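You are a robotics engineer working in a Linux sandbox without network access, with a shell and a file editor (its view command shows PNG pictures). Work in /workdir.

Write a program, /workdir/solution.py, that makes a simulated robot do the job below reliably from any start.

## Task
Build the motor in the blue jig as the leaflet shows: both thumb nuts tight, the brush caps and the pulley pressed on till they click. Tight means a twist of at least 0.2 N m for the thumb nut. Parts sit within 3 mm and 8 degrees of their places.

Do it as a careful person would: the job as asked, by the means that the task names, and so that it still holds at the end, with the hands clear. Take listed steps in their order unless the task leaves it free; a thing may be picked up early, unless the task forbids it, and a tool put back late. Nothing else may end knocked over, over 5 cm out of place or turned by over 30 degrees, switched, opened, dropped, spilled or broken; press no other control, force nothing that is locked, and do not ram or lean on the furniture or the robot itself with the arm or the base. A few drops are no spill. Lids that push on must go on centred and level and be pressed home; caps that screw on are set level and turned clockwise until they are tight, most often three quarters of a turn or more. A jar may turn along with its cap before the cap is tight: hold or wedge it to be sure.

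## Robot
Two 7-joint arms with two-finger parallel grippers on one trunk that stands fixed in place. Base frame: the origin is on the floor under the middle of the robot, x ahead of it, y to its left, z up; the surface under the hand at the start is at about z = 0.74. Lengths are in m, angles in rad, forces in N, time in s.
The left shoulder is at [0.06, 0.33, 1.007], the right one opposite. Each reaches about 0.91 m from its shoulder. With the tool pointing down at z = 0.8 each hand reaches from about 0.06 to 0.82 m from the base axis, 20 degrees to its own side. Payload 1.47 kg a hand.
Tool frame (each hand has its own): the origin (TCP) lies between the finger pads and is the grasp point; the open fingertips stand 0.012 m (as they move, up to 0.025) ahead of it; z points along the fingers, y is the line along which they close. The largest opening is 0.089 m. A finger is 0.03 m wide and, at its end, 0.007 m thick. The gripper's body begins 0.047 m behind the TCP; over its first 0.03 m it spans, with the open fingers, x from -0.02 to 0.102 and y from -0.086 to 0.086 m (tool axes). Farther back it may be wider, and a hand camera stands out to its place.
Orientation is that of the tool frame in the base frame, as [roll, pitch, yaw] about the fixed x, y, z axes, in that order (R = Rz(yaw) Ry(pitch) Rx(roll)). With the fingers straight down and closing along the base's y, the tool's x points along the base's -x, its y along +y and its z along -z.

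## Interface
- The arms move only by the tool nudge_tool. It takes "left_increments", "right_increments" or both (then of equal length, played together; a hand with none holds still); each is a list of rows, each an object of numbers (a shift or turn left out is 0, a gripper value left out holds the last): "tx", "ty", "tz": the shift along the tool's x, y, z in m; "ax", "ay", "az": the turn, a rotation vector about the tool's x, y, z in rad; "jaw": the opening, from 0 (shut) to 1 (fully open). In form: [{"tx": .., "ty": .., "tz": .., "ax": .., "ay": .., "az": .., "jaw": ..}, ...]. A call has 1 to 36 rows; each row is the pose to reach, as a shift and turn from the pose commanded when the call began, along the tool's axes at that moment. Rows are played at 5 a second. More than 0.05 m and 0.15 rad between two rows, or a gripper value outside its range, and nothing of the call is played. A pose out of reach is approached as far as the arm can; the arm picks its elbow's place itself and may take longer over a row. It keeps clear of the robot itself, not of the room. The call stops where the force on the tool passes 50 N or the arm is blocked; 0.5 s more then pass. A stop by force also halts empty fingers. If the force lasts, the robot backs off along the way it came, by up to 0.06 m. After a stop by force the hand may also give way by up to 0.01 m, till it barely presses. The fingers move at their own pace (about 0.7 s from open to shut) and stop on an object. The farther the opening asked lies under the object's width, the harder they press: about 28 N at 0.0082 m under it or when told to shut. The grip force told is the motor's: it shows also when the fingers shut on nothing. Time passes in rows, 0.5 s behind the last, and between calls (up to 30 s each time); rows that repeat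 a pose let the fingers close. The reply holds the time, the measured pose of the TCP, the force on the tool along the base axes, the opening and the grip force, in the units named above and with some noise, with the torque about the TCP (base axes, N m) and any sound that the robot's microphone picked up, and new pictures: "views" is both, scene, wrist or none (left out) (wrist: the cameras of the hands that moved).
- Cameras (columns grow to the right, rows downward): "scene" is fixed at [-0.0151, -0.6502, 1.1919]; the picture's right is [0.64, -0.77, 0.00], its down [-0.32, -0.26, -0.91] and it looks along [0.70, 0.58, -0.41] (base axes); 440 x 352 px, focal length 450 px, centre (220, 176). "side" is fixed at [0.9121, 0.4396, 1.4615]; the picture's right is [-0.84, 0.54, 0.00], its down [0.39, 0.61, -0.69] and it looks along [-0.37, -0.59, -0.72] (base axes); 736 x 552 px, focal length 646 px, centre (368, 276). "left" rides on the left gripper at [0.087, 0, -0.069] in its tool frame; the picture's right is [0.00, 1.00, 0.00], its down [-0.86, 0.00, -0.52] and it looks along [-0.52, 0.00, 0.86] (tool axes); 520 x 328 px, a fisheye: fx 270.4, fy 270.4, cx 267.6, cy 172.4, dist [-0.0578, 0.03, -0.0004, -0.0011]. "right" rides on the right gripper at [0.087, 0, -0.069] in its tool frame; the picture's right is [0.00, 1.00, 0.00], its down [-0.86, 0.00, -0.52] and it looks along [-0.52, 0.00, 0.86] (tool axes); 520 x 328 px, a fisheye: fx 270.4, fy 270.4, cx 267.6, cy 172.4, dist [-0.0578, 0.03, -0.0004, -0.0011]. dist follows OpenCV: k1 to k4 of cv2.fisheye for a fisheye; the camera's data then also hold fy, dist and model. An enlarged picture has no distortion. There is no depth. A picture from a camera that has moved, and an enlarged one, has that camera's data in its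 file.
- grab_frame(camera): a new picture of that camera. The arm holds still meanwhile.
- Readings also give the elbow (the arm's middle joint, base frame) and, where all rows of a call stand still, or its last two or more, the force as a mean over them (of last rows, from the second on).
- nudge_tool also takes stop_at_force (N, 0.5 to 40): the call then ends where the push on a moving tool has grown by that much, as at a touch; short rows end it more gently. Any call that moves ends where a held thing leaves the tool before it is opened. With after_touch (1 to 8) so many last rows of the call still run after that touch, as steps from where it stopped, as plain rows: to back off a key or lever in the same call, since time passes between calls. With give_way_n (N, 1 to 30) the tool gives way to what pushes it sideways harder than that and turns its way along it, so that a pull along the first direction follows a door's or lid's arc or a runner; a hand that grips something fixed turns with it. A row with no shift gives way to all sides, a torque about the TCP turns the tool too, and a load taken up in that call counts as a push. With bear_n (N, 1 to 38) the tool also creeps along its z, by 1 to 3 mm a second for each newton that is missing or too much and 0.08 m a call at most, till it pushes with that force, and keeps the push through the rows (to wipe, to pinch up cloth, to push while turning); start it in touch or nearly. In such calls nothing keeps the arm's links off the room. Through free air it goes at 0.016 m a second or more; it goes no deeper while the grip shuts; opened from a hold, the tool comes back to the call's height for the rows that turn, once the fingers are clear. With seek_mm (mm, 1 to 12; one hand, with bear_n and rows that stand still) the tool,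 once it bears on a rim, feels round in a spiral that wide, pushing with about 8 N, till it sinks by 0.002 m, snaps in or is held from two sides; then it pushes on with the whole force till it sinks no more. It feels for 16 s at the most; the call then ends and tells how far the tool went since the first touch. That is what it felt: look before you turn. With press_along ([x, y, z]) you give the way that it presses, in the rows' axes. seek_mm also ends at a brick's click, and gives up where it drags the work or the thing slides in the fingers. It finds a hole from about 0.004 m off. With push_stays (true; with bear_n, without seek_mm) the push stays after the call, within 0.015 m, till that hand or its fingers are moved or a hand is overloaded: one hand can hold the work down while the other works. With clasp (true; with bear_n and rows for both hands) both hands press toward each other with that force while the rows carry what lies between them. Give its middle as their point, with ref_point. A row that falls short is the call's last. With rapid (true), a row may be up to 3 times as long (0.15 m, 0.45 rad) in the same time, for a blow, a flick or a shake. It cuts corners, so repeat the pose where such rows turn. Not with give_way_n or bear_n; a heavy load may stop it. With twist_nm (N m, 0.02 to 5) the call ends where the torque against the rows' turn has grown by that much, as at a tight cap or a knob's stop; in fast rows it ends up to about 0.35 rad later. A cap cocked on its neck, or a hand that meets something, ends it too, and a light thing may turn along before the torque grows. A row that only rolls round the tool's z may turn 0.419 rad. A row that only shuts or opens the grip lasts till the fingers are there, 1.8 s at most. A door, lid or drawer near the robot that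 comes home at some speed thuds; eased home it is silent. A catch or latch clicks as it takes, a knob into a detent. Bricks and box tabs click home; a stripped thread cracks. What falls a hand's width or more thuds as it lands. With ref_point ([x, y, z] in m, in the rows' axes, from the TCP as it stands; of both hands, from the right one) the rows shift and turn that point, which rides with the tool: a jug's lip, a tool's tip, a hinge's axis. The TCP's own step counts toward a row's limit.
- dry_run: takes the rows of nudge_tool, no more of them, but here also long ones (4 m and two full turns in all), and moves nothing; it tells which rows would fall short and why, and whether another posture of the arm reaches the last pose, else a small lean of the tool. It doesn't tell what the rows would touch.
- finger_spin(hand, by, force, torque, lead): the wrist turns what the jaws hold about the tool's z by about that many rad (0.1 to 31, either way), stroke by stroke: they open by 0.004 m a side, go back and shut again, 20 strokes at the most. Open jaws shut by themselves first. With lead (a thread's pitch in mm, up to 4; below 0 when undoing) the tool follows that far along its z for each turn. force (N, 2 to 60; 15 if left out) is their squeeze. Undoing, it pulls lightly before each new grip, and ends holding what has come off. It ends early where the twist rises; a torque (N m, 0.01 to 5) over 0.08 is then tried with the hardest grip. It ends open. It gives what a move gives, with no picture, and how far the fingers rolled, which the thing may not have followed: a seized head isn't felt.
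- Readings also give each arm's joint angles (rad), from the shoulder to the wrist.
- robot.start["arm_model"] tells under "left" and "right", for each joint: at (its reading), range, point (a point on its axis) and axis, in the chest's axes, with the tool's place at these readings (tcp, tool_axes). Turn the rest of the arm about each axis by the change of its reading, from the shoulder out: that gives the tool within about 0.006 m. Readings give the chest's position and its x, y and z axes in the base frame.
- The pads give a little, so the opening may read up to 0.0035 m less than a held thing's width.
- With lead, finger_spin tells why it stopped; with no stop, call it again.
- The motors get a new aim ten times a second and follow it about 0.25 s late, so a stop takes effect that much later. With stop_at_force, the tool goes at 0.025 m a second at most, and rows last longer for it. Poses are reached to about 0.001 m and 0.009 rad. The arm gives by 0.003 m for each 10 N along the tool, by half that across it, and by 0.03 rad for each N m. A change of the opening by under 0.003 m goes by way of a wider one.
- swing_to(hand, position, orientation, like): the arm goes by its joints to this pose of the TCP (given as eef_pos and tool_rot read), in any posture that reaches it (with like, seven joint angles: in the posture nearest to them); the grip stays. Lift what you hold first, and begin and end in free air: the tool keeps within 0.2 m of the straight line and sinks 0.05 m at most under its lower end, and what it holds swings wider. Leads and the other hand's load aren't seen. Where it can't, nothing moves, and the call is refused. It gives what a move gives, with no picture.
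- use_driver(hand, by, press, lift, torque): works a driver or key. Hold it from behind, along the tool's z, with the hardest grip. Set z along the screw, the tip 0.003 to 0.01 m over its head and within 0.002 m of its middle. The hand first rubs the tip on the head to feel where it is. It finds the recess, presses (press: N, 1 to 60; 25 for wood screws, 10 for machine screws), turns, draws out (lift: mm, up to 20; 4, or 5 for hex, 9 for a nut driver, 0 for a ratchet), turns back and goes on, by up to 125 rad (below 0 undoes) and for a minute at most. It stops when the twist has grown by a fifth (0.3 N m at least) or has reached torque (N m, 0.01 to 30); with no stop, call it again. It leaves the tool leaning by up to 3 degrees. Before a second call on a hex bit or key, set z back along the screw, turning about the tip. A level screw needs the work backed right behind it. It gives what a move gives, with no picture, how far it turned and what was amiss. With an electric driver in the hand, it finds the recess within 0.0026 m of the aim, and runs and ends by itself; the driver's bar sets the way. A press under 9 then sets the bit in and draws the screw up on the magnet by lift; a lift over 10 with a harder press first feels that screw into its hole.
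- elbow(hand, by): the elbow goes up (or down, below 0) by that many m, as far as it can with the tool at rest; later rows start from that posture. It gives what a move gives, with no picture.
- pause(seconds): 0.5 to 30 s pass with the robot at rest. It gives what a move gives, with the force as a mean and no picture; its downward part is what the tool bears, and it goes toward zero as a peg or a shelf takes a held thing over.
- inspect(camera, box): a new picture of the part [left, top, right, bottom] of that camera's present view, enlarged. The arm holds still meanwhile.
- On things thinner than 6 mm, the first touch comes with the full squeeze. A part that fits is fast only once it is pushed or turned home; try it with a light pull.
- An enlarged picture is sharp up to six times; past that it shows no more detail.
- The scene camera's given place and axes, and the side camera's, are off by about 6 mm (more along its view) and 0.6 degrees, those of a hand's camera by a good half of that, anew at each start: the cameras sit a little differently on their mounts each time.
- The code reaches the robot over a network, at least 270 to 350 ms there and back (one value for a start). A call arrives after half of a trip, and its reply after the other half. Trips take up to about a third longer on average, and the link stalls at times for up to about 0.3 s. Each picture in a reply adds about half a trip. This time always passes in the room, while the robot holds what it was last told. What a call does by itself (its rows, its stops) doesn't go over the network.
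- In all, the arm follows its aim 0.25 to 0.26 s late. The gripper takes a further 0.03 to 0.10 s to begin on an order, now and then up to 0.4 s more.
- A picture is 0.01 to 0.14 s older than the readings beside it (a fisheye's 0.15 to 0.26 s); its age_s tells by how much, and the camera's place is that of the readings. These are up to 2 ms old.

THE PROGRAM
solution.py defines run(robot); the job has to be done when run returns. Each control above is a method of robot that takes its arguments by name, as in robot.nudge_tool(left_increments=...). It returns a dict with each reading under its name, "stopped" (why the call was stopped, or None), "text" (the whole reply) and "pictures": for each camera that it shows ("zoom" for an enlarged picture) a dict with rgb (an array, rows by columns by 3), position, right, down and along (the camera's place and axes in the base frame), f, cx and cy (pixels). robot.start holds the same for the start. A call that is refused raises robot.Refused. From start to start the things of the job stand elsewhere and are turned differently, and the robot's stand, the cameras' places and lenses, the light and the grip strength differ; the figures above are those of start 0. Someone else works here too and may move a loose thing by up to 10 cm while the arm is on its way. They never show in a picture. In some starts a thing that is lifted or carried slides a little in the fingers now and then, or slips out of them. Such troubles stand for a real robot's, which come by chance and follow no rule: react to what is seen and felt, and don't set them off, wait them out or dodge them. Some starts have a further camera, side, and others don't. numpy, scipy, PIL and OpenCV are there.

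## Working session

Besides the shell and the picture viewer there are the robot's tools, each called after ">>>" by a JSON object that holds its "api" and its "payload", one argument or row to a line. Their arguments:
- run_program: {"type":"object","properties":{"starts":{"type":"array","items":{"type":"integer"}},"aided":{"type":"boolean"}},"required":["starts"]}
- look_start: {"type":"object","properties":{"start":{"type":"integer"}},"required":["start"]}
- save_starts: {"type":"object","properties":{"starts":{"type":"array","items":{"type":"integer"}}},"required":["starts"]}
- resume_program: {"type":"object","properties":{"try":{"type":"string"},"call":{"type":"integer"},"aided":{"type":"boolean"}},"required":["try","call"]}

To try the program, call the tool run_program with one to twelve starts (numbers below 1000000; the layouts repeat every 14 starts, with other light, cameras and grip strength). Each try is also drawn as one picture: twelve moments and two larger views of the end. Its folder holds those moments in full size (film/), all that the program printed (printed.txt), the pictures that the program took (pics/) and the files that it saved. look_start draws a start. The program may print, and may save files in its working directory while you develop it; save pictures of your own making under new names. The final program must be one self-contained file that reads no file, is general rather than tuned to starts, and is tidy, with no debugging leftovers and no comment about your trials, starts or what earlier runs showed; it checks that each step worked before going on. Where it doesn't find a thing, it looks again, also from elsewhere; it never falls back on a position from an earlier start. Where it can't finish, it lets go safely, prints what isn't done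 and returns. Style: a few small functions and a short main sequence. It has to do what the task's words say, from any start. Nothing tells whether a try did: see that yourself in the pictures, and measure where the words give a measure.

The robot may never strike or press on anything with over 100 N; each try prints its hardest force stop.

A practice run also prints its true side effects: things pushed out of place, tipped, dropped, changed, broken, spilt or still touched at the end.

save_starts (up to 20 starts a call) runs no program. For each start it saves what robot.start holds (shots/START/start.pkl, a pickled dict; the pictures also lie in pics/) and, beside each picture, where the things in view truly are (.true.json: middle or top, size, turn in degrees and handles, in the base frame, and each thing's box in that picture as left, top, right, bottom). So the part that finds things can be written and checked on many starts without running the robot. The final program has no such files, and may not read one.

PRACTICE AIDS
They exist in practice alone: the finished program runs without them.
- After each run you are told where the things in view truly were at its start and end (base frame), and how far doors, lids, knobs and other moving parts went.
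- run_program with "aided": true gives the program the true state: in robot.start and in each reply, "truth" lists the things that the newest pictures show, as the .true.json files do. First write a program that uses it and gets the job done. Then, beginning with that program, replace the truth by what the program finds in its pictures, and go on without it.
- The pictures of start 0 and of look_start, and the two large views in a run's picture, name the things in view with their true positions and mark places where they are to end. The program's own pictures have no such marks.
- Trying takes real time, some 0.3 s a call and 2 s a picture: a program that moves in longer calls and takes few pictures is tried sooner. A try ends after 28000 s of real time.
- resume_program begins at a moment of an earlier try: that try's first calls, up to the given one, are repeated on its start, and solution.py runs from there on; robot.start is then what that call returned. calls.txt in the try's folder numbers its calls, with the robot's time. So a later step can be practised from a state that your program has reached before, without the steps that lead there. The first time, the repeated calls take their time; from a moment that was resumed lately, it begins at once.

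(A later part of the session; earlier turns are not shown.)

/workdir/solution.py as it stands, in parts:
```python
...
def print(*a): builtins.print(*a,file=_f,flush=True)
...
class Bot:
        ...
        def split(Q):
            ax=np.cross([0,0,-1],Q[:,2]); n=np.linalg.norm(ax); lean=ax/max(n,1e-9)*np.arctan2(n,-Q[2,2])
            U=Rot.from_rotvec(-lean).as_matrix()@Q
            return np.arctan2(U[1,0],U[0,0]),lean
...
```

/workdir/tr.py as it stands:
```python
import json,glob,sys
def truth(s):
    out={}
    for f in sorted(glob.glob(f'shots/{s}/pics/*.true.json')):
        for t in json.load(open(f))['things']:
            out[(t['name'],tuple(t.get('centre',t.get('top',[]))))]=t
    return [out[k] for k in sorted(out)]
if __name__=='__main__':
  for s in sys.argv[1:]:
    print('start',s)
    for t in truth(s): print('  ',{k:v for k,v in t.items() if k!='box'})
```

View /workdir/v/a.png

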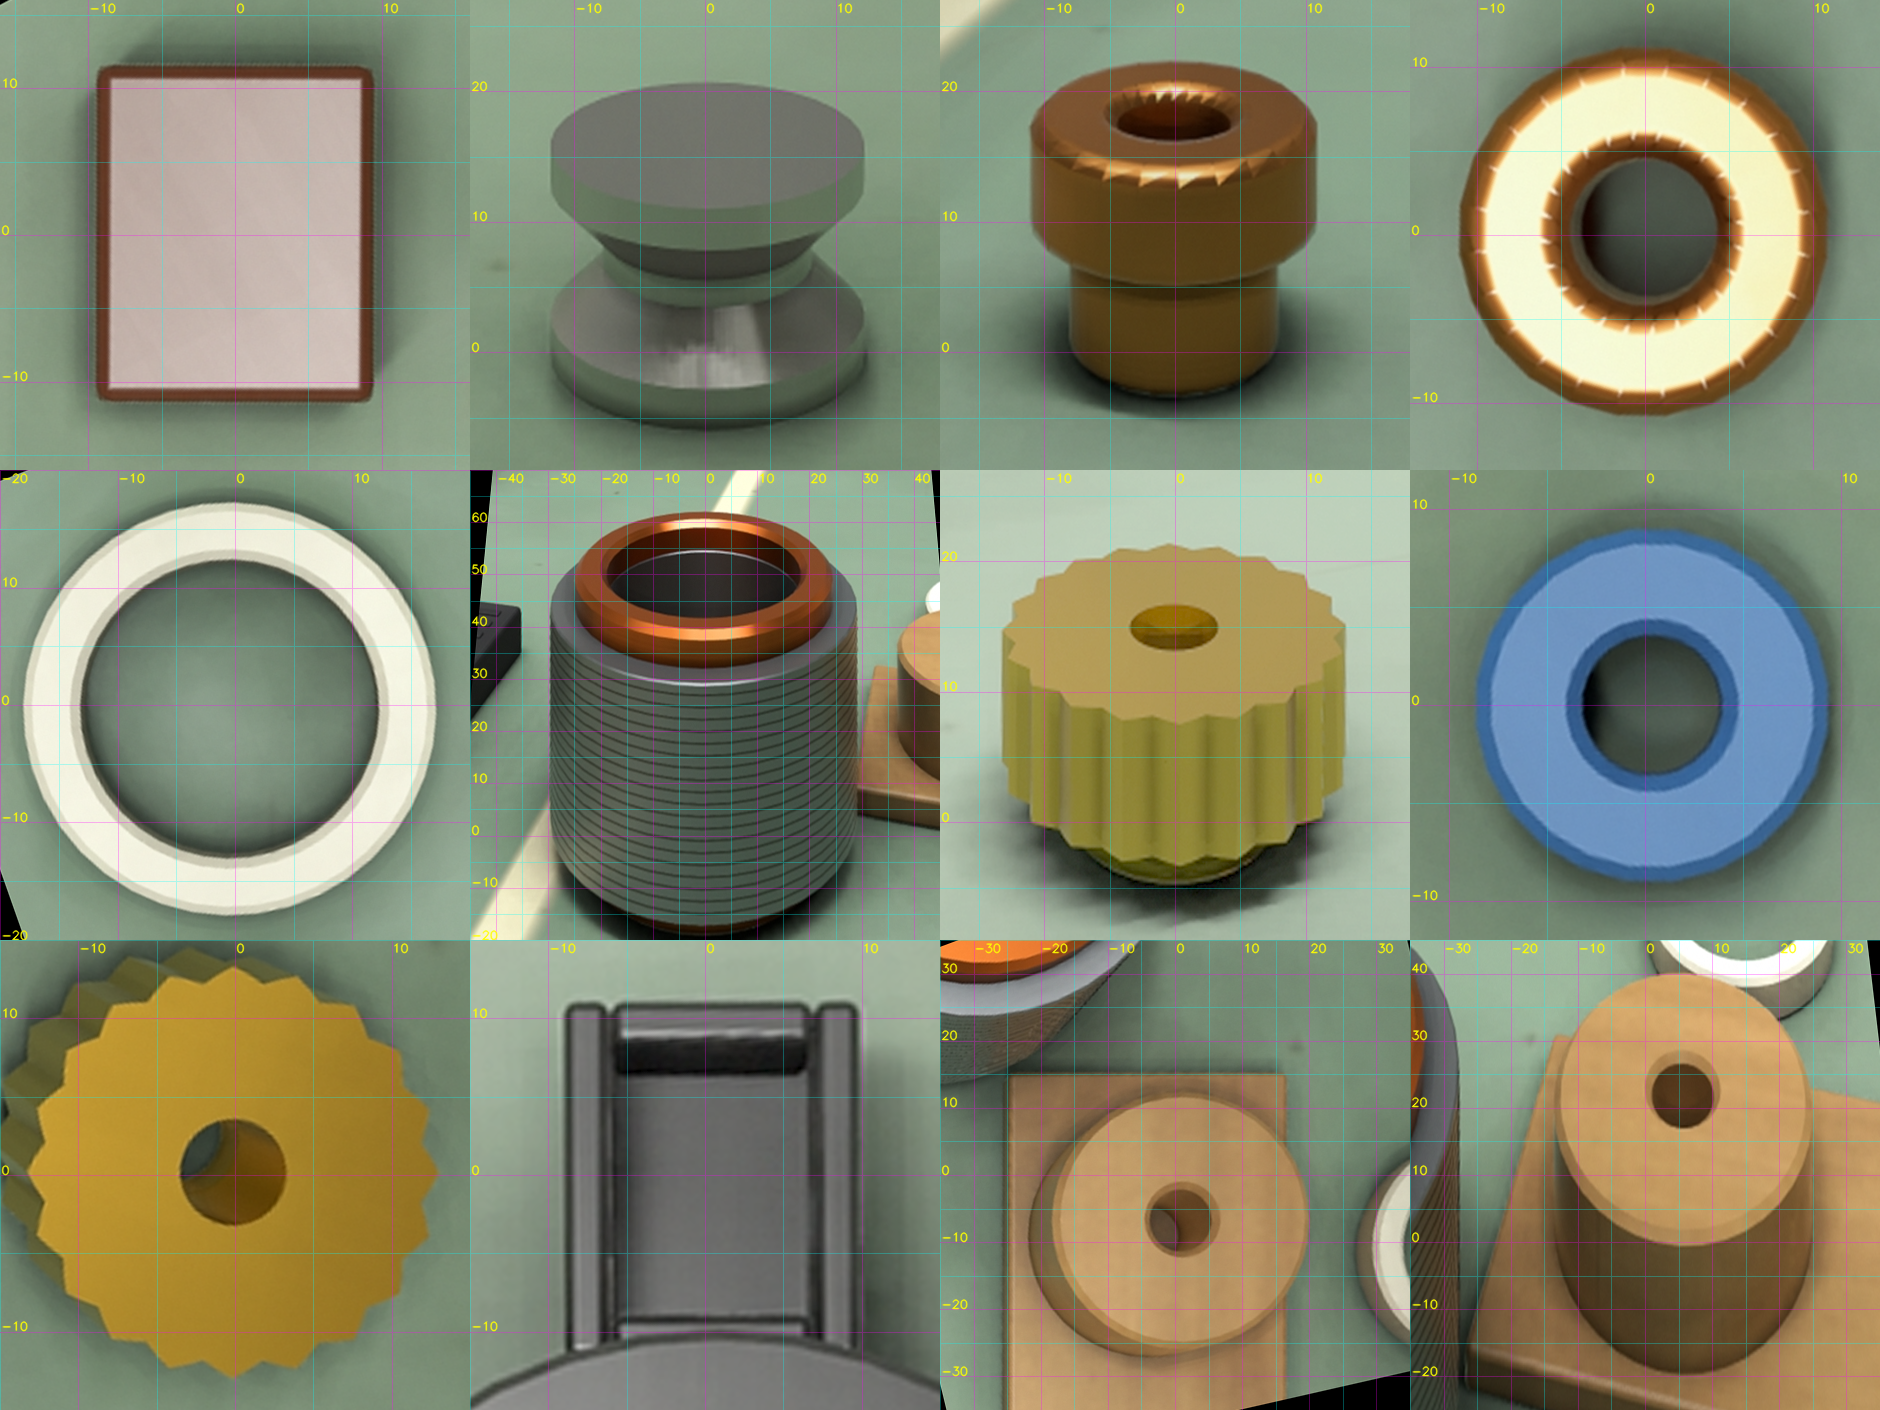

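```bash
mkdir -p /workdir/src; cd /workdir
cat > src/a_geom.py <<'E'
"""Builds the sewing machine motor in the blue jig.

Lengths are in mm, angles in rad, poses are 4 x 4 matrices in the robot's base frame.
A part's own frame has its origin in the middle of its foot and z pointing up.
"""
import itertools
from dataclasses import dataclass, field

import cv2
import numpy as np
from scipy import ndimage
from scipy.optimize import least_squares
from scipy.spatial import ConvexHull
from scipy.spatial.transform import Rotation

PI = np.pi
inv, norm = np.linalg.inv, np.linalg.norm


class Trouble(Exception):
    """A step did not work out."""


# ---------------------------------------------------------------- geometry

def pose(x=0.0, y=0.0, z=0.0, yaw=0.0, pitch=0.0, roll=0.0):
    matrix = np.eye(4)
    matrix[:3, :3] = Rotation.from_euler("xyz", [roll, pitch, yaw]).as_matrix()
    matrix[:3, 3] = x, y, z
    return matrix


def twist(vector):
    """The pose of a shift and a rotation vector."""
    matrix = np.eye(4)
    matrix[:3, :3] = cv2.Rodrigues(np.array(vector[3:], float))[0]
    matrix[:3, 3] = vector[:3]
    return matrix


def untwist(matrix):
    return np.r_[matrix[:3, 3], Rotation.from_matrix(matrix[:3, :3]).as_rotvec()]


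def carry(matrix, points):
    return np.asarray(points) @ matrix[:3, :3].T + matrix[:3, 3]


def raised(matrix, height):
    return pose(z=height) @ matrix


def wrap(angle):
    return (angle + PI) % (2 * PI) - PI


def bearing(vector):
    return np.arctan2(vector[1], vector[0])


def apart(a, b):
    """The level distance between two poses."""
    return norm(a[:2, 3] - b[:2, 3])


def circle(radius, z, x=0.0, y=0.0):
    angles = np.linspace(0, 2 * PI, 32 if radius > 7 else 16, endpoint=False)
    return np.c_[x + radius * np.cos(angles), y + radius * np.sin(angles), np.full(len(angles), z)]


def oblong(half_x, half_y, z, x=0.0, y=0.0):
    return np.array([[x + a * half_x, y + b * half_y, z] for a, b in ((1, 1), (-1, 1), (-1, -1), (1, -1))])


class Solid:
    """A convex body, given by its level rims from the bottom up."""

    def __init__(self, *rims):
        self.rims = rims
        self.corners = np.vstack(rims)
        self.faces = np.unique(ConvexHull(self.corners).equations.round(5), axis=0)

    def hides(self, points, eye, slack=0.0):
        """Which of the points it hides from the eye (all in its own frame)."""
        rays = eye - points
        rays /= norm(rays, axis=1)[:, None]
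        outside = points @ self.faces[:, :3].T + self.faces[:, 3] + 0.05
        slope = rays @ self.faces[:, :3].T + 1e-12
        enter = np.where(slope < 0, -outside / slope, 0).max(axis=1)
        leave = np.where(slope > 0, -outside / slope, np.inf).min(axis=1)
        return leave > np.maximum(enter, slack)


def lathe(*profile, x=0.0, y=0.0):
    return Solid(*(circle(radius, z, x, y) for radius, z in profile))


def rod(radius, low, high, bevel=0.0, x=0.0, y=0.0):
    if not bevel:
        return lathe((radius, low), (radius, high), x=x, y=y)
    return lathe((radius, low + bevel), (radius, high - bevel), (radius - bevel, high), x=x, y=y)


def block(half_x, half_y, low, high, bevel=0.0, x=0.0, y=0.0):
    rims = [oblong(half_x, half_y, z, x, y) for z in (low + bevel, high - bevel)]
    return Solid(*rims, *([oblong(half_x - bevel, half_y - bevel, high, x, y)] if bevel else []))


E
cat > src/d_hand.py <<'E'
# ---------------------------------------------------------------- hands

FULL_OPENING = 88.7
ARM_LENGTH = 642.0
WRIST_RANGE = 2.95
ROW_KEYS = ("tx", "ty", "tz", "ax", "ay", "az")


def tip_length(opening):
    """How far the fingertips stand ahead of the TCP: they swing on links of 55 mm."""
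    return np.sqrt(55.0 ** 2 - (opening / 2 - 8.9) ** 2) - 30.0


def finger_boxes(opening):
    """The fingers as rows of (middle x, middle y, half x, half y, back z, front z) in the tool frame."""
    half, tip = opening / 2, tip_length(opening)
    return [box for side in (-1, 1) for box in (
        (0, side * (half + 3.5), 15, 3.5, tip - 70, tip),
        (0, side * (half + 10), 9, 3.5, tip - 70, tip - 9),
        (0, side * (half + 15), 15, 8, tip - 70, tip - 36),
        (0, side * (half + 30), 9, 9, tip - 80, tip - 48),
        (0, side * (half + 44), 9, 9, tip - 100, tip - 62))]


def tool_pose(place, heading, lean=(0.0, 0.0)):
    """Fingers down, the camera toward the heading, and the whole leant about a level axis."""
    return twist([*place, *lean, 0]) @ pose(yaw=heading, roll=PI)


def heading_and_lean(tool):
    axis = np.cross([0, 0, -1], tool[:3, 2])
    lean = axis * np.arctan2(norm(axis), -tool[2, 2]) / max(norm(axis), 1e-9)
    return bearing((twist([0, 0, 0, *-lean]) @ tool)[:, 0]), lean[:2]


class Hand:
    """One arm with its gripper and its camera."""

    def __init__(self, robot, name):
        self.robot, self.name = robot, name
        self.side = 1 if name == "left" else -1
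        start = robot.start
        self.shoulder = 1000 * (np.array(start["chest position"]) + start["arm_model"][name]["point"][0])
        self.read(start)
        picture = start["pictures"].get(name) or robot.grab_frame(camera=name)["pictures"][name]
        self.given_mount = self.mount = inv(self.tool) @ camera_pose(picture)
        self.first_view = View(picture, self.tool @ self.mount, self.tool, self.opening)

    def read(self, reply):
        roll, pitch, yaw = reply[self.name + "_tool_rot"]
        self.tool = pose(*1000 * np.array(reply[self.name + "_eef_pos"]), yaw, pitch, roll)
        self.opening = 1000 * reply[self.name + "_gripper_width"]
        self.force = np.array(reply[self.name + "_wrist_force"])
        self.wrist = self.side * reply[self.name + "_joint angles"][6]
        return reply

    def outward(self, tool):
        return bearing(tool[:3, 3] - self.shoulder)

    def stretch(self, tool):
        """How far from the shoulder the wrist must at least be for this pose."""
        shoulder = carry(inv(tool), self.shoulder)
        return np.hypot(norm(shoulder[:2]) - 76.0, shoulder[2] + 247.0)

    def wrist_at(self, tool):
        return wrap(heading_and_lean(tool)[0] - self.outward(tool))

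    def reaches(self, tool):
        return self.stretch(tool) < ARM_LENGTH and abs(self.wrist_at(tool)) < WRIST_RANGE

    def drawn_in(self, tool):
        """The pose, shifted toward the shoulder as far as the arm's length asks for."""
        out = self.outward(tool)
        for _ in range(100):
            if self.stretch(tool) < ARM_LENGTH:
                break
            tool = pose(-4 * np.cos(out), -4 * np.sin(out)) @ tool
        return tool

    def play(self, poses, opening=None, **options):
        """Runs the poses as the rows of one call."""
        rows = []
        for target in poses:
            row = dict(zip(ROW_KEYS, (untwist(inv(self.tool) @ target) / [1000, 1000, 1000, 1, 1, 1]).tolist()))
            if opening is not None:
                row["jaw"] = float(np.clip(opening / FULL_OPENING, 0, 1))
            rows.append(row)
        return self.read(self.robot.nudge_tool(**{self.name + "_increments": rows}, **options))

    def way_to(self, target, step):
        """Poses along the straight line, turning the way round that the wrist allows."""
        heading, lean = heading_and_lean(self.tool)
        unwound = self.outward(self.tool) + self.wrist
        begin = np.r_[self.tool[:3, 3], unwound + wrap(heading - unwound), lean]
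        end = np.r_[target[:3, 3], self.outward(target) + self.wrist_at(target), heading_and_lean(target)[1]]
        short = begin[3] + wrap(end[3] - begin[3])
        if abs(short - self.outward(target)) < 3.25 or abs(short - begin[3]) < 0.05:
            end[3] = short
        change = end - begin
        count = int(max(norm(change[:3]) / step, norm(change[3:]) / 0.125)) + 1
        return [tool_pose(state[:3], state[3], state[4:]) for state in np.linspace(begin, end, count + 1)[1:]]

    def move(self, target, opening=None, step=40.0, rest=0, **options):
        """Goes straight to the target and rests there for some rows; ends early where a call is stopped."""
        poses = self.way_to(target, step) + [target] * rest
        while poses:
            turns = np.cumsum([norm(untwist(inv(a) @ b)[3:]) for a, b in zip([self.tool] + poses, poses[:36])])
            count = int(np.sum(turns < 3.0))
            reply, poses = self.play(poses[:count], opening, **options), poses[count:]
            if reply["stopped"]:
                break
        return reply

    def rise(self, height):
        if self.tool[2, 3] < height - 3:
            self.move(self.drawn_in(raised(self.tool, height - self.tool[2, 3])))

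    def park(self):
        place = self.shoulder + [240, 110 * self.side, 0]
        if norm(self.tool[:3, 3] - place) > 20:
            self.rise(place[2] - 60)
            self.move(tool_pose(place, bearing(place - self.shoulder) + np.clip(self.wrist, -2.6, 2.6)))

    def look(self, point=None, radius=0.0):
        """A picture of the hand's camera: all of it, or enlarged round a point."""
        if point is None:
            picture = self.robot.grab_frame(camera=self.name)["pictures"][self.name]
        else:
            local = carry(inv(self.tool @ self.mount), point)
            lens = self.first_view
            half = np.clip(lens.focal * radius / norm(local), 20, lens.size[1] / 2 - 1)
            middle = np.clip(lens.pixels(local[None])[0], half, lens.size - half)
            box = [int(value) for value in (*(middle - half), *(middle + half))]
            picture = self.robot.inspect(camera=self.name, box=box)["pictures"]["zoom"]
        tool = camera_pose(picture) @ inv(self.given_mount)
        tool[:3, 3] = self.tool[:3, 3]
        return View(picture, tool @ self.mount, tool, self.opening)


E
cat > src/c_view.py <<'E'
# ---------------------------------------------------------------- pictures

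def camera_pose(picture):
    matrix = pose(*1000 * np.array(picture["position"]))
    matrix[:3, :3] = Rotation.from_matrix(np.array([picture[k] for k in ("right", "down", "along")]).T).as_matrix()
    return matrix


class View:
    """A picture with its camera, and with the gripper that may stand in it."""

    def __init__(self, picture, camera, tool=None, opening=0.0):
        self.rgb = np.asarray(picture["rgb"], np.float32)
        self.size = np.array(self.rgb.shape[1::-1])
        self.focal, self.centre = picture["f"], np.array([picture["cx"], picture["cy"]])
        self.fisheye = picture["dist"] if picture.get("model") == "fisheye" else None
        self.camera, self.tool, self.opening = camera, tool, opening

    def pixels(self, local):
        if self.fisheye is None:
            return self.centre + self.focal * local[:, :2] / np.maximum(local[:, 2:], 1.0)
        radius = np.hypot(local[:, 0], local[:, 1]) + 1e-9
        angle = np.minimum(np.arctan2(radius, local[:, 2]), 1.5)
        bent = angle * np.polyval([*self.fisheye[::-1], 1.0], angle ** 2)
        return self.centre + self.focal * local[:, :2] * (bent / radius)[:, None]

    def project(self, points):
        return self.pixels(carry(inv(self.camera), points))


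E
cat > dev.py <<'E'
# ---- development hooks
import pickle as _pk, time as _tm, builtins as _bi, os as _os
np.set_printoptions(precision=2,suppress=True,linewidth=170)
_LIVE=__name__=='<run_path>'
_f=open('out.txt','a') if _LIVE else None
_T0=_tm.time(); _S=dict(calls=0,t=0,views=0)
def log(*a): _bi.print('[%d c%d v%d]'%(_S['t'],_S['calls'],_S['views']-1),*[round(float(x),2) if isinstance(x,(float,np.floating)) else x for x in a],file=_f,flush=True)
def short(T): return np.r_[T[:3,3],np.degrees(Rotation.from_matrix(T[:3,:3]).as_euler('xyz'))].round(2)
if _LIVE:
    _vi=View.__init__
    def _vinit(s,picture,camera,tool=None,opening=0.0):
        _vi(s,picture,camera,tool,opening)
        q=dict(picture); q['rgb']=cv2.imencode('.jpg',np.ascontiguousarray(picture['rgb'][...,::-1]),[1,98,cv2.IMWRITE_JPEG_SAMPLING_FACTOR,cv2.IMWRITE_JPEG_SAMPLING_FACTOR_444])[1]
        with open('views.pkl','ab') as g: _pk.dump((q,camera,tool,opening),g)
        s.n=_S['views']; _S['views']+=1
    View.__init__=_vinit
class Spy:
    def __init__(s,r): s._r=r; s.start=r.start; s.Refused=r.Refused
    def __getattr__(s,n):
        f=getattr(s._r,n)
        def g(**k):
            try: r=f(**k)
            except s.Refused as e: log('REFUSED',n,str(e)); raise
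            _S['calls']+=1; _S['t']=r.get('time',_S['t'])
            ex=[l for l in r['text'].split('\n') if not l.startswith(('left_','right_','chest','time')) and 'joints allow' not in l and 'times; it has' not in l]
            if (ex and n not in('grab_frame','inspect')) or r.get('stopped'): log('   >',n,ex,'STOPPED:'+str(r['stopped']) if r.get('stopped') else '')
            if r.get('truth'): _S['truth']=r['truth']
            return r
        return g
E
cat > build.py <<'E'
import sys,glob
# build.py [extra files...] : concatenates src/*.py and extras into solution.py; lib.py = src + dev
src=''.join(open(f).read() for f in sorted(glob.glob('src/*.py')))
open('lib.py','w').write(src+open('dev.py').read())
if len(sys.argv)>1:
    if sys.argv[1]=='final': open('solution.py','w').write(''.join(l for l in src.splitlines(True) if not l.rstrip().endswith('#dev')).rstrip()+'\n')
    else: open('solution.py','w').write(src+open('dev.py').read()+''.join(open(f).read() for f in sys.argv[1:]))
E
cat > x_survey.py <<'E'
def run(robot):
    robot=Spy(robot)
    H=[Hand(robot,n) for n in('left','right')]
    xs,ys=np.meshgrid(np.arange(250,950,3.),np.arange(-600,600,3.),indexing='ij'); G=np.c_[xs.ravel(),ys.ravel(),np.full(xs.size,750.)]
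    sc=robot.start['pictures']['scene']; acc=0
    for v in [h.first_view for h in H]+[View(sc,camera_pose(sc))]:
        im=cv2.remap(v.rgb,v.project(G).reshape(*xs.shape,2).astype(np.float32),None,1)
        ok=im.sum(2)>30; im=im/np.median(im[ok],axis=0)*[125,150,122]
        acc=acc+((im[...,2]>1.15*im[...,0])&(im[...,2]>im[...,1])&(im[...,2]>40))
    s=cv2.blur(acc.astype(np.float32),(41,27)); J=G[s.argmax()]; log('jig',J,s.max())
    for h in H: h.park()
    for h in H:
        out=bearing(J-h.shoulder); sg=np.sign(h.wrist); cal=[]
        for turn,lo,ls,(u,w),d in [(2.7,0,0,(0,.05),290),(1.7,.15,.3,(.45,-.25),270),(.7,.4,0,(-.4,-.3),300),(-.4,.15,0,(0,0),270),(-1.5,.15,-.3,(0,-.35),250),(-2.6,.35,0,(-.45,-.2),330),(-2.7,0,0,(.4,-.3),260)]:
            lean=pose(yaw=out)[:2,:2]@[ls,-lo]
            T=tool_pose((0,0,0),out+sg*turn,lean); e=np.array([u,w,1.]); 
            T[:3,3]=J-carry(T@h.mount,e/norm(e)*d); T[2,3]=max(T[2,3],J[2]+175)
            h.move(h.drawn_in(T),rest=2); cal.append(h.look(J,95).n)
        log('cal',h.name,cal)
        sv=[]
        cols=[y for y in J[1]+np.array([-320,-160,0,160,320]) if (y>0)==(h.side>0)][::h.side]
        for k,y in enumerate(cols):
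            for x in (J[0]+np.array([-220,-100,20,130]))[::1-2*(k%2)]:
                T=tool_pose((x,y,J[2]+200),0); o=h.outward(T); s=np.sign(h.wrist)
                T=tool_pose((x,y,J[2]+200),o+np.clip(s*PI-o,-3.1,3.1))
                h.move(h.drawn_in(T),rest=1); sv.append(h.look().n)
        log('survey',h.name,sv); h.park()
    log('real',_tm.time()-_T0)
E
python3 build.py x_survey.py; df -h /workdir | tail -1
```

```text
/dev/vda        252G  1.5G   80G   2% /
```

>>> {"api": "run_program", "payload": {
  "starts": [0,1,7],
  "aided": true
}}

```text
start 0: the program ran to its end; ended at 112 s after 72 calls; force stops 0; side effects: none; picture: runs/008_start0/film.png
truly, at the start (base frame, m): studded end bell middle [0.621, 0.004, 0.8], turned 106.0 degrees; bronze bush middle [0.52, 0.153, 0.749], turned 7.0 degrees; bronze bush middle [0.482, 0.066, 0.749], turned 126.0 degrees; oil ring middle [0.417, 0.17, 0.744], turned -154.0 degrees; oil ring middle [0.751, 0.118, 0.744], turned -72.0 degrees; field ring middle [0.665, 0.172, 0.766], turned -85.0 degrees; armature middle [0.877, 0.114, 0.799], turned -122.0 degrees; stud sleeve middle [0.699, 0.047, 0.785], turned -90.0 degrees; stud sleeve middle [0.699, -0.011, 0.785], turned -90.0 degrees; thrust collar middle [0.465, -0.168, 0.744], turned -73.0 degrees; top end bell middle [0.577, -0.287, 0.764], turned -77.0 degrees; thick washer middle [0.583, -0.42, 0.744], turned -113.0 degrees; brush cartridge middle [0.502, -0.191, 0.75], turned 106.0 degrees; thick washer middle [0.488, -0.072, 0.744], turned 15.0 degrees; brush cartridge middle [0.758, -0.275, 0.75], turned -170.0 degrees; thumb nut middle [0.714, -0.386, 0.747], turned 18.0 degrees
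truly, at the end (base frame, m): studded end bell middle [0.621, 0.004, 0.8], turned 106.0 degrees; bronze bush middle [0.52, 0.153, 0.749], turned 7.0 degrees; bronze bush middle [0.482, 0.066, 0.749], turned 126.0 degrees; oil ring middle [0.417, 0.17, 0.744], turned -154.0 degrees; oil ring middle [0.751, 0.118, 0.744], turned -72.0 degrees; field ring middle [0.665, 0.172, 0.766], turned -85.0 degrees; armature middle [0.877, 0.114, 0.799], turned -122.0 degrees; stud sleeve middle [0.699, 0.047, 0.785], turned -90.0 degrees; stud sleeve middle [0.699, -0.011, 0.785], turned -90.0 degrees; thrust collar middle [0.465, -0.168, 0.744], turned -73.0 degrees; top end bell middle [0.577, -0.287, 0.764], turned -77.0 degrees; thick washer middle [0.583, -0.42, 0.744], turned -113.0 degrees; brush cartridge middle [0.502, -0.191, 0.75], turned 106.0 degrees; thick washer middle [0.488, -0.072, 0.744], turned 15.0 degrees; brush cartridge middle [0.758, -0.275, 0.75], turned -170.0 degrees; thumb nut middle [0.714, -0.386, 0.747], turned 18.0 degrees

start 1: the program ran to its end; ended at 113 s after 72 calls; force stops 0; side effects: none; picture: runs/008_start1/film.png
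truly, at the start (base frame, m): studded end bell middle [0.428, 0.032, 0.8], turned 12.0 degrees; bronze bush middle [0.569, 0.092, 0.749], turned 42.0 degrees; bronze bush middle [0.716, 0.007, 0.749], turned -77.0 degrees; oil ring middle [0.747, -0.167, 0.744], turned 29.0 degrees; oil ring middle [0.407, 0.191, 0.744], turned 176.0 degrees; field ring middle [0.554, 0.164, 0.766], turned -122.0 degrees; armature middle [0.536, -0.048, 0.809], turned 121.0 degrees; stud sleeve middle [0.699, 0.147, 0.785], turned -90.0 degrees; stud sleeve middle [0.699, 0.089, 0.785], turned -90.0 degrees; thrust collar middle [0.685, -0.147, 0.744], turned -108.0 degrees; top end bell middle [0.46, -0.232, 0.764], turned -61.0 degrees; thick washer middle [0.357, -0.341, 0.744], turned -86.0 degrees; brush cartridge middle [0.643, -0.241, 0.75], turned 17.0 degrees; thick washer middle [0.428, -0.037, 0.744], turned -156.0 degrees; brush cartridge middle [0.613, 0.075, 0.75], turned 123.0 degrees; thumb nut middle [0.598, -0.33, 0.747], turned 64.0 degrees
truly, at the end (base frame, m): studded end bell middle [0.428, 0.032, 0.8], turned 12.0 degrees; bronze bush middle [0.569, 0.092, 0.749], turned 42.0 degrees; bronze bush middle [0.716, 0.007, 0.749], turned -77.0 degrees; oil ring middle [0.747, -0.167, 0.744], turned 29.0 degrees; oil ring middle [0.407, 0.191, 0.744], turned 176.0 degrees; field ring middle [0.554, 0.164, 0.766], turned -122.0 degrees; armature middle [0.536, -0.048, 0.809], turned 121.0 degrees; stud sleeve middle [0.699, 0.147, 0.785], turned -90.0 degrees; stud sleeve middle [0.699, 0.089, 0.785], turned -90.0 degrees; thrust collar middle [0.685, -0.147, 0.744], turned -108.0 degrees; top end bell middle [0.46, -0.232, 0.764], turned -61.0 degrees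; thick washer middle [0.357, -0.341, 0.744], turned -86.0 degrees; brush cartridge middle [0.643, -0.241, 0.75], turned 17.0 degrees; thick washer middle [0.428, -0.037, 0.744], turned -156.0 degrees; brush cartridge middle [0.613, 0.075, 0.75], turned 123.0 degrees; thumb nut middle [0.598, -0.33, 0.747], turned 64.0 degrees

start 7: the program ran to its end; ended at 113 s after 72 calls; force stops 0; side effects: none; picture: runs/008_start7/film.png
truly, at the start (base frame, m): studded end bell middle [0.551, 0.042, 0.8], turned -12.0 degrees; bronze bush middle [0.617, 0.166, 0.749], turned -135.0 degrees; bronze bush middle [0.473, -0.117, 0.749], turned -114.0 degrees; oil ring middle [0.436, 0.065, 0.744], turned 129.0 degrees; oil ring middle [0.549, 0.193, 0.744], turned -24.0 degrees; field ring middle [0.702, -0.103, 0.766], turned -60.0 degrees; armature middle [0.787, 0.227, 0.757], turned 124.0 degrees; stud sleeve middle [0.699, 0.097, 0.785], turned -90.0 degrees; stud sleeve middle [0.699, 0.039, 0.785], turned -90.0 degrees; thrust collar middle [0.758, -0.359, 0.744], turned -45.0 degrees; top end bell middle [0.375, -0.096, 0.764], turned 109.0 degrees; thick washer middle [0.652, -0.384, 0.744], turned -161.0 degrees; brush cartridge middle [0.463, -0.436, 0.75], turned -89.0 degrees; thick washer middle [0.584, -0.336, 0.744], turned -79.0 degrees; brush cartridge middle [0.629, -0.146, 0.75], turned -12.0 degrees; thumb nut middle [0.591, -0.241, 0.747], turned -156.0 degrees
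truly, at the end (base frame, m): studded end bell middle [0.551, 0.042, 0.8], turned -12.0 degrees; bronze bush middle [0.617, 0.166, 0.749], turned -135.0 degrees; bronze bush middle [0.473, -0.117, 0.749], turned -114.0 degrees; oil ring middle [0.436, 0.065, 0.744], turned 129.0 degrees; oil ring middle [0.549, 0.193, 0.744], turned -24.0 degrees; field ring middle [0.702, -0.103, 0.766], turned -60.0 degrees; armature middle [0.787, 0.227, 0.757], turned 124.0 degrees; stud sleeve middle [0.699, 0.097, 0.785], turned -90.0 degrees; stud sleeve middle [0.699, 0.039, 0.785], turned -90.0 degrees; thrust collar middle [0.758, -0.359, 0.744], turned -45.0 degrees; top end bell middle [0.375, -0.096, 0.764], turned 109.0 degrees; thick washer middle [0.652, -0.384, 0.744], turned -161.0 degrees; brush cartridge middle [0.463, -0.436, 0.75], turned -89.0 degrees; thick washer middle [0.584, -0.336, 0.744], turned -79.0 degrees; brush cartridge middle [0.629, -0.146, 0.75], turned -12.0 degrees; thumb nut middle [0.591, -0.241, 0.747], turned -156.0 degrees
```

```bash
cd /workdir; for d in $(ls -d runs/* | tail -3); do cut -c1-200 $d/out.txt; done
```

```text
[0 c0 v2] jig [ 568. -144.  750.] 2.85
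[31 c16 v9] cal left [3, 4, 5, 6, 7, 8, 9]
[51 c32 v17] survey left [10, 11, 12, 13, 14, 15, 16, 17]
[79 c47 v24] cal right [18, 19, 20, 21, 22, 23, 24]
[107 c71 v36] survey right [25, 26, 27, 28, 29, 30, 31, 32, 33, 34, 35, 36]
[111 c72 v36] real 134.79
[0 c0 v2] jig [562. -48. 750.] 2.1
[30 c16 v9] cal left [3, 4, 5, 6, 7, 8, 9]
[49 c32 v17] survey left [10, 11, 12, 13, 14, 15, 16, 17]
[77 c47 v24] cal right [18, 19, 20, 21, 22, 23, 24]
[108 c71 v36] survey right [25, 26, 27, 28, 29, 30, 31, 32, 33, 34, 35, 36]
[113 c72 v36] real 135.19
[0 c0 v2] jig [562. -96. 750.] 2.8
[32 c16 v9] cal left [3, 4, 5, 6, 7, 8, 9]
[52 c32 v17] survey left [10, 11, 12, 13, 14, 15, 16, 17]
[80 c47 v24] cal right [18, 19, 20, 21, 22, 23, 24]
[108 c71 v36] survey right [25, 26, 27, 28, 29, 30, 31, 32, 33, 34, 35, 36]
[112 c72 v36] real 138.37
```

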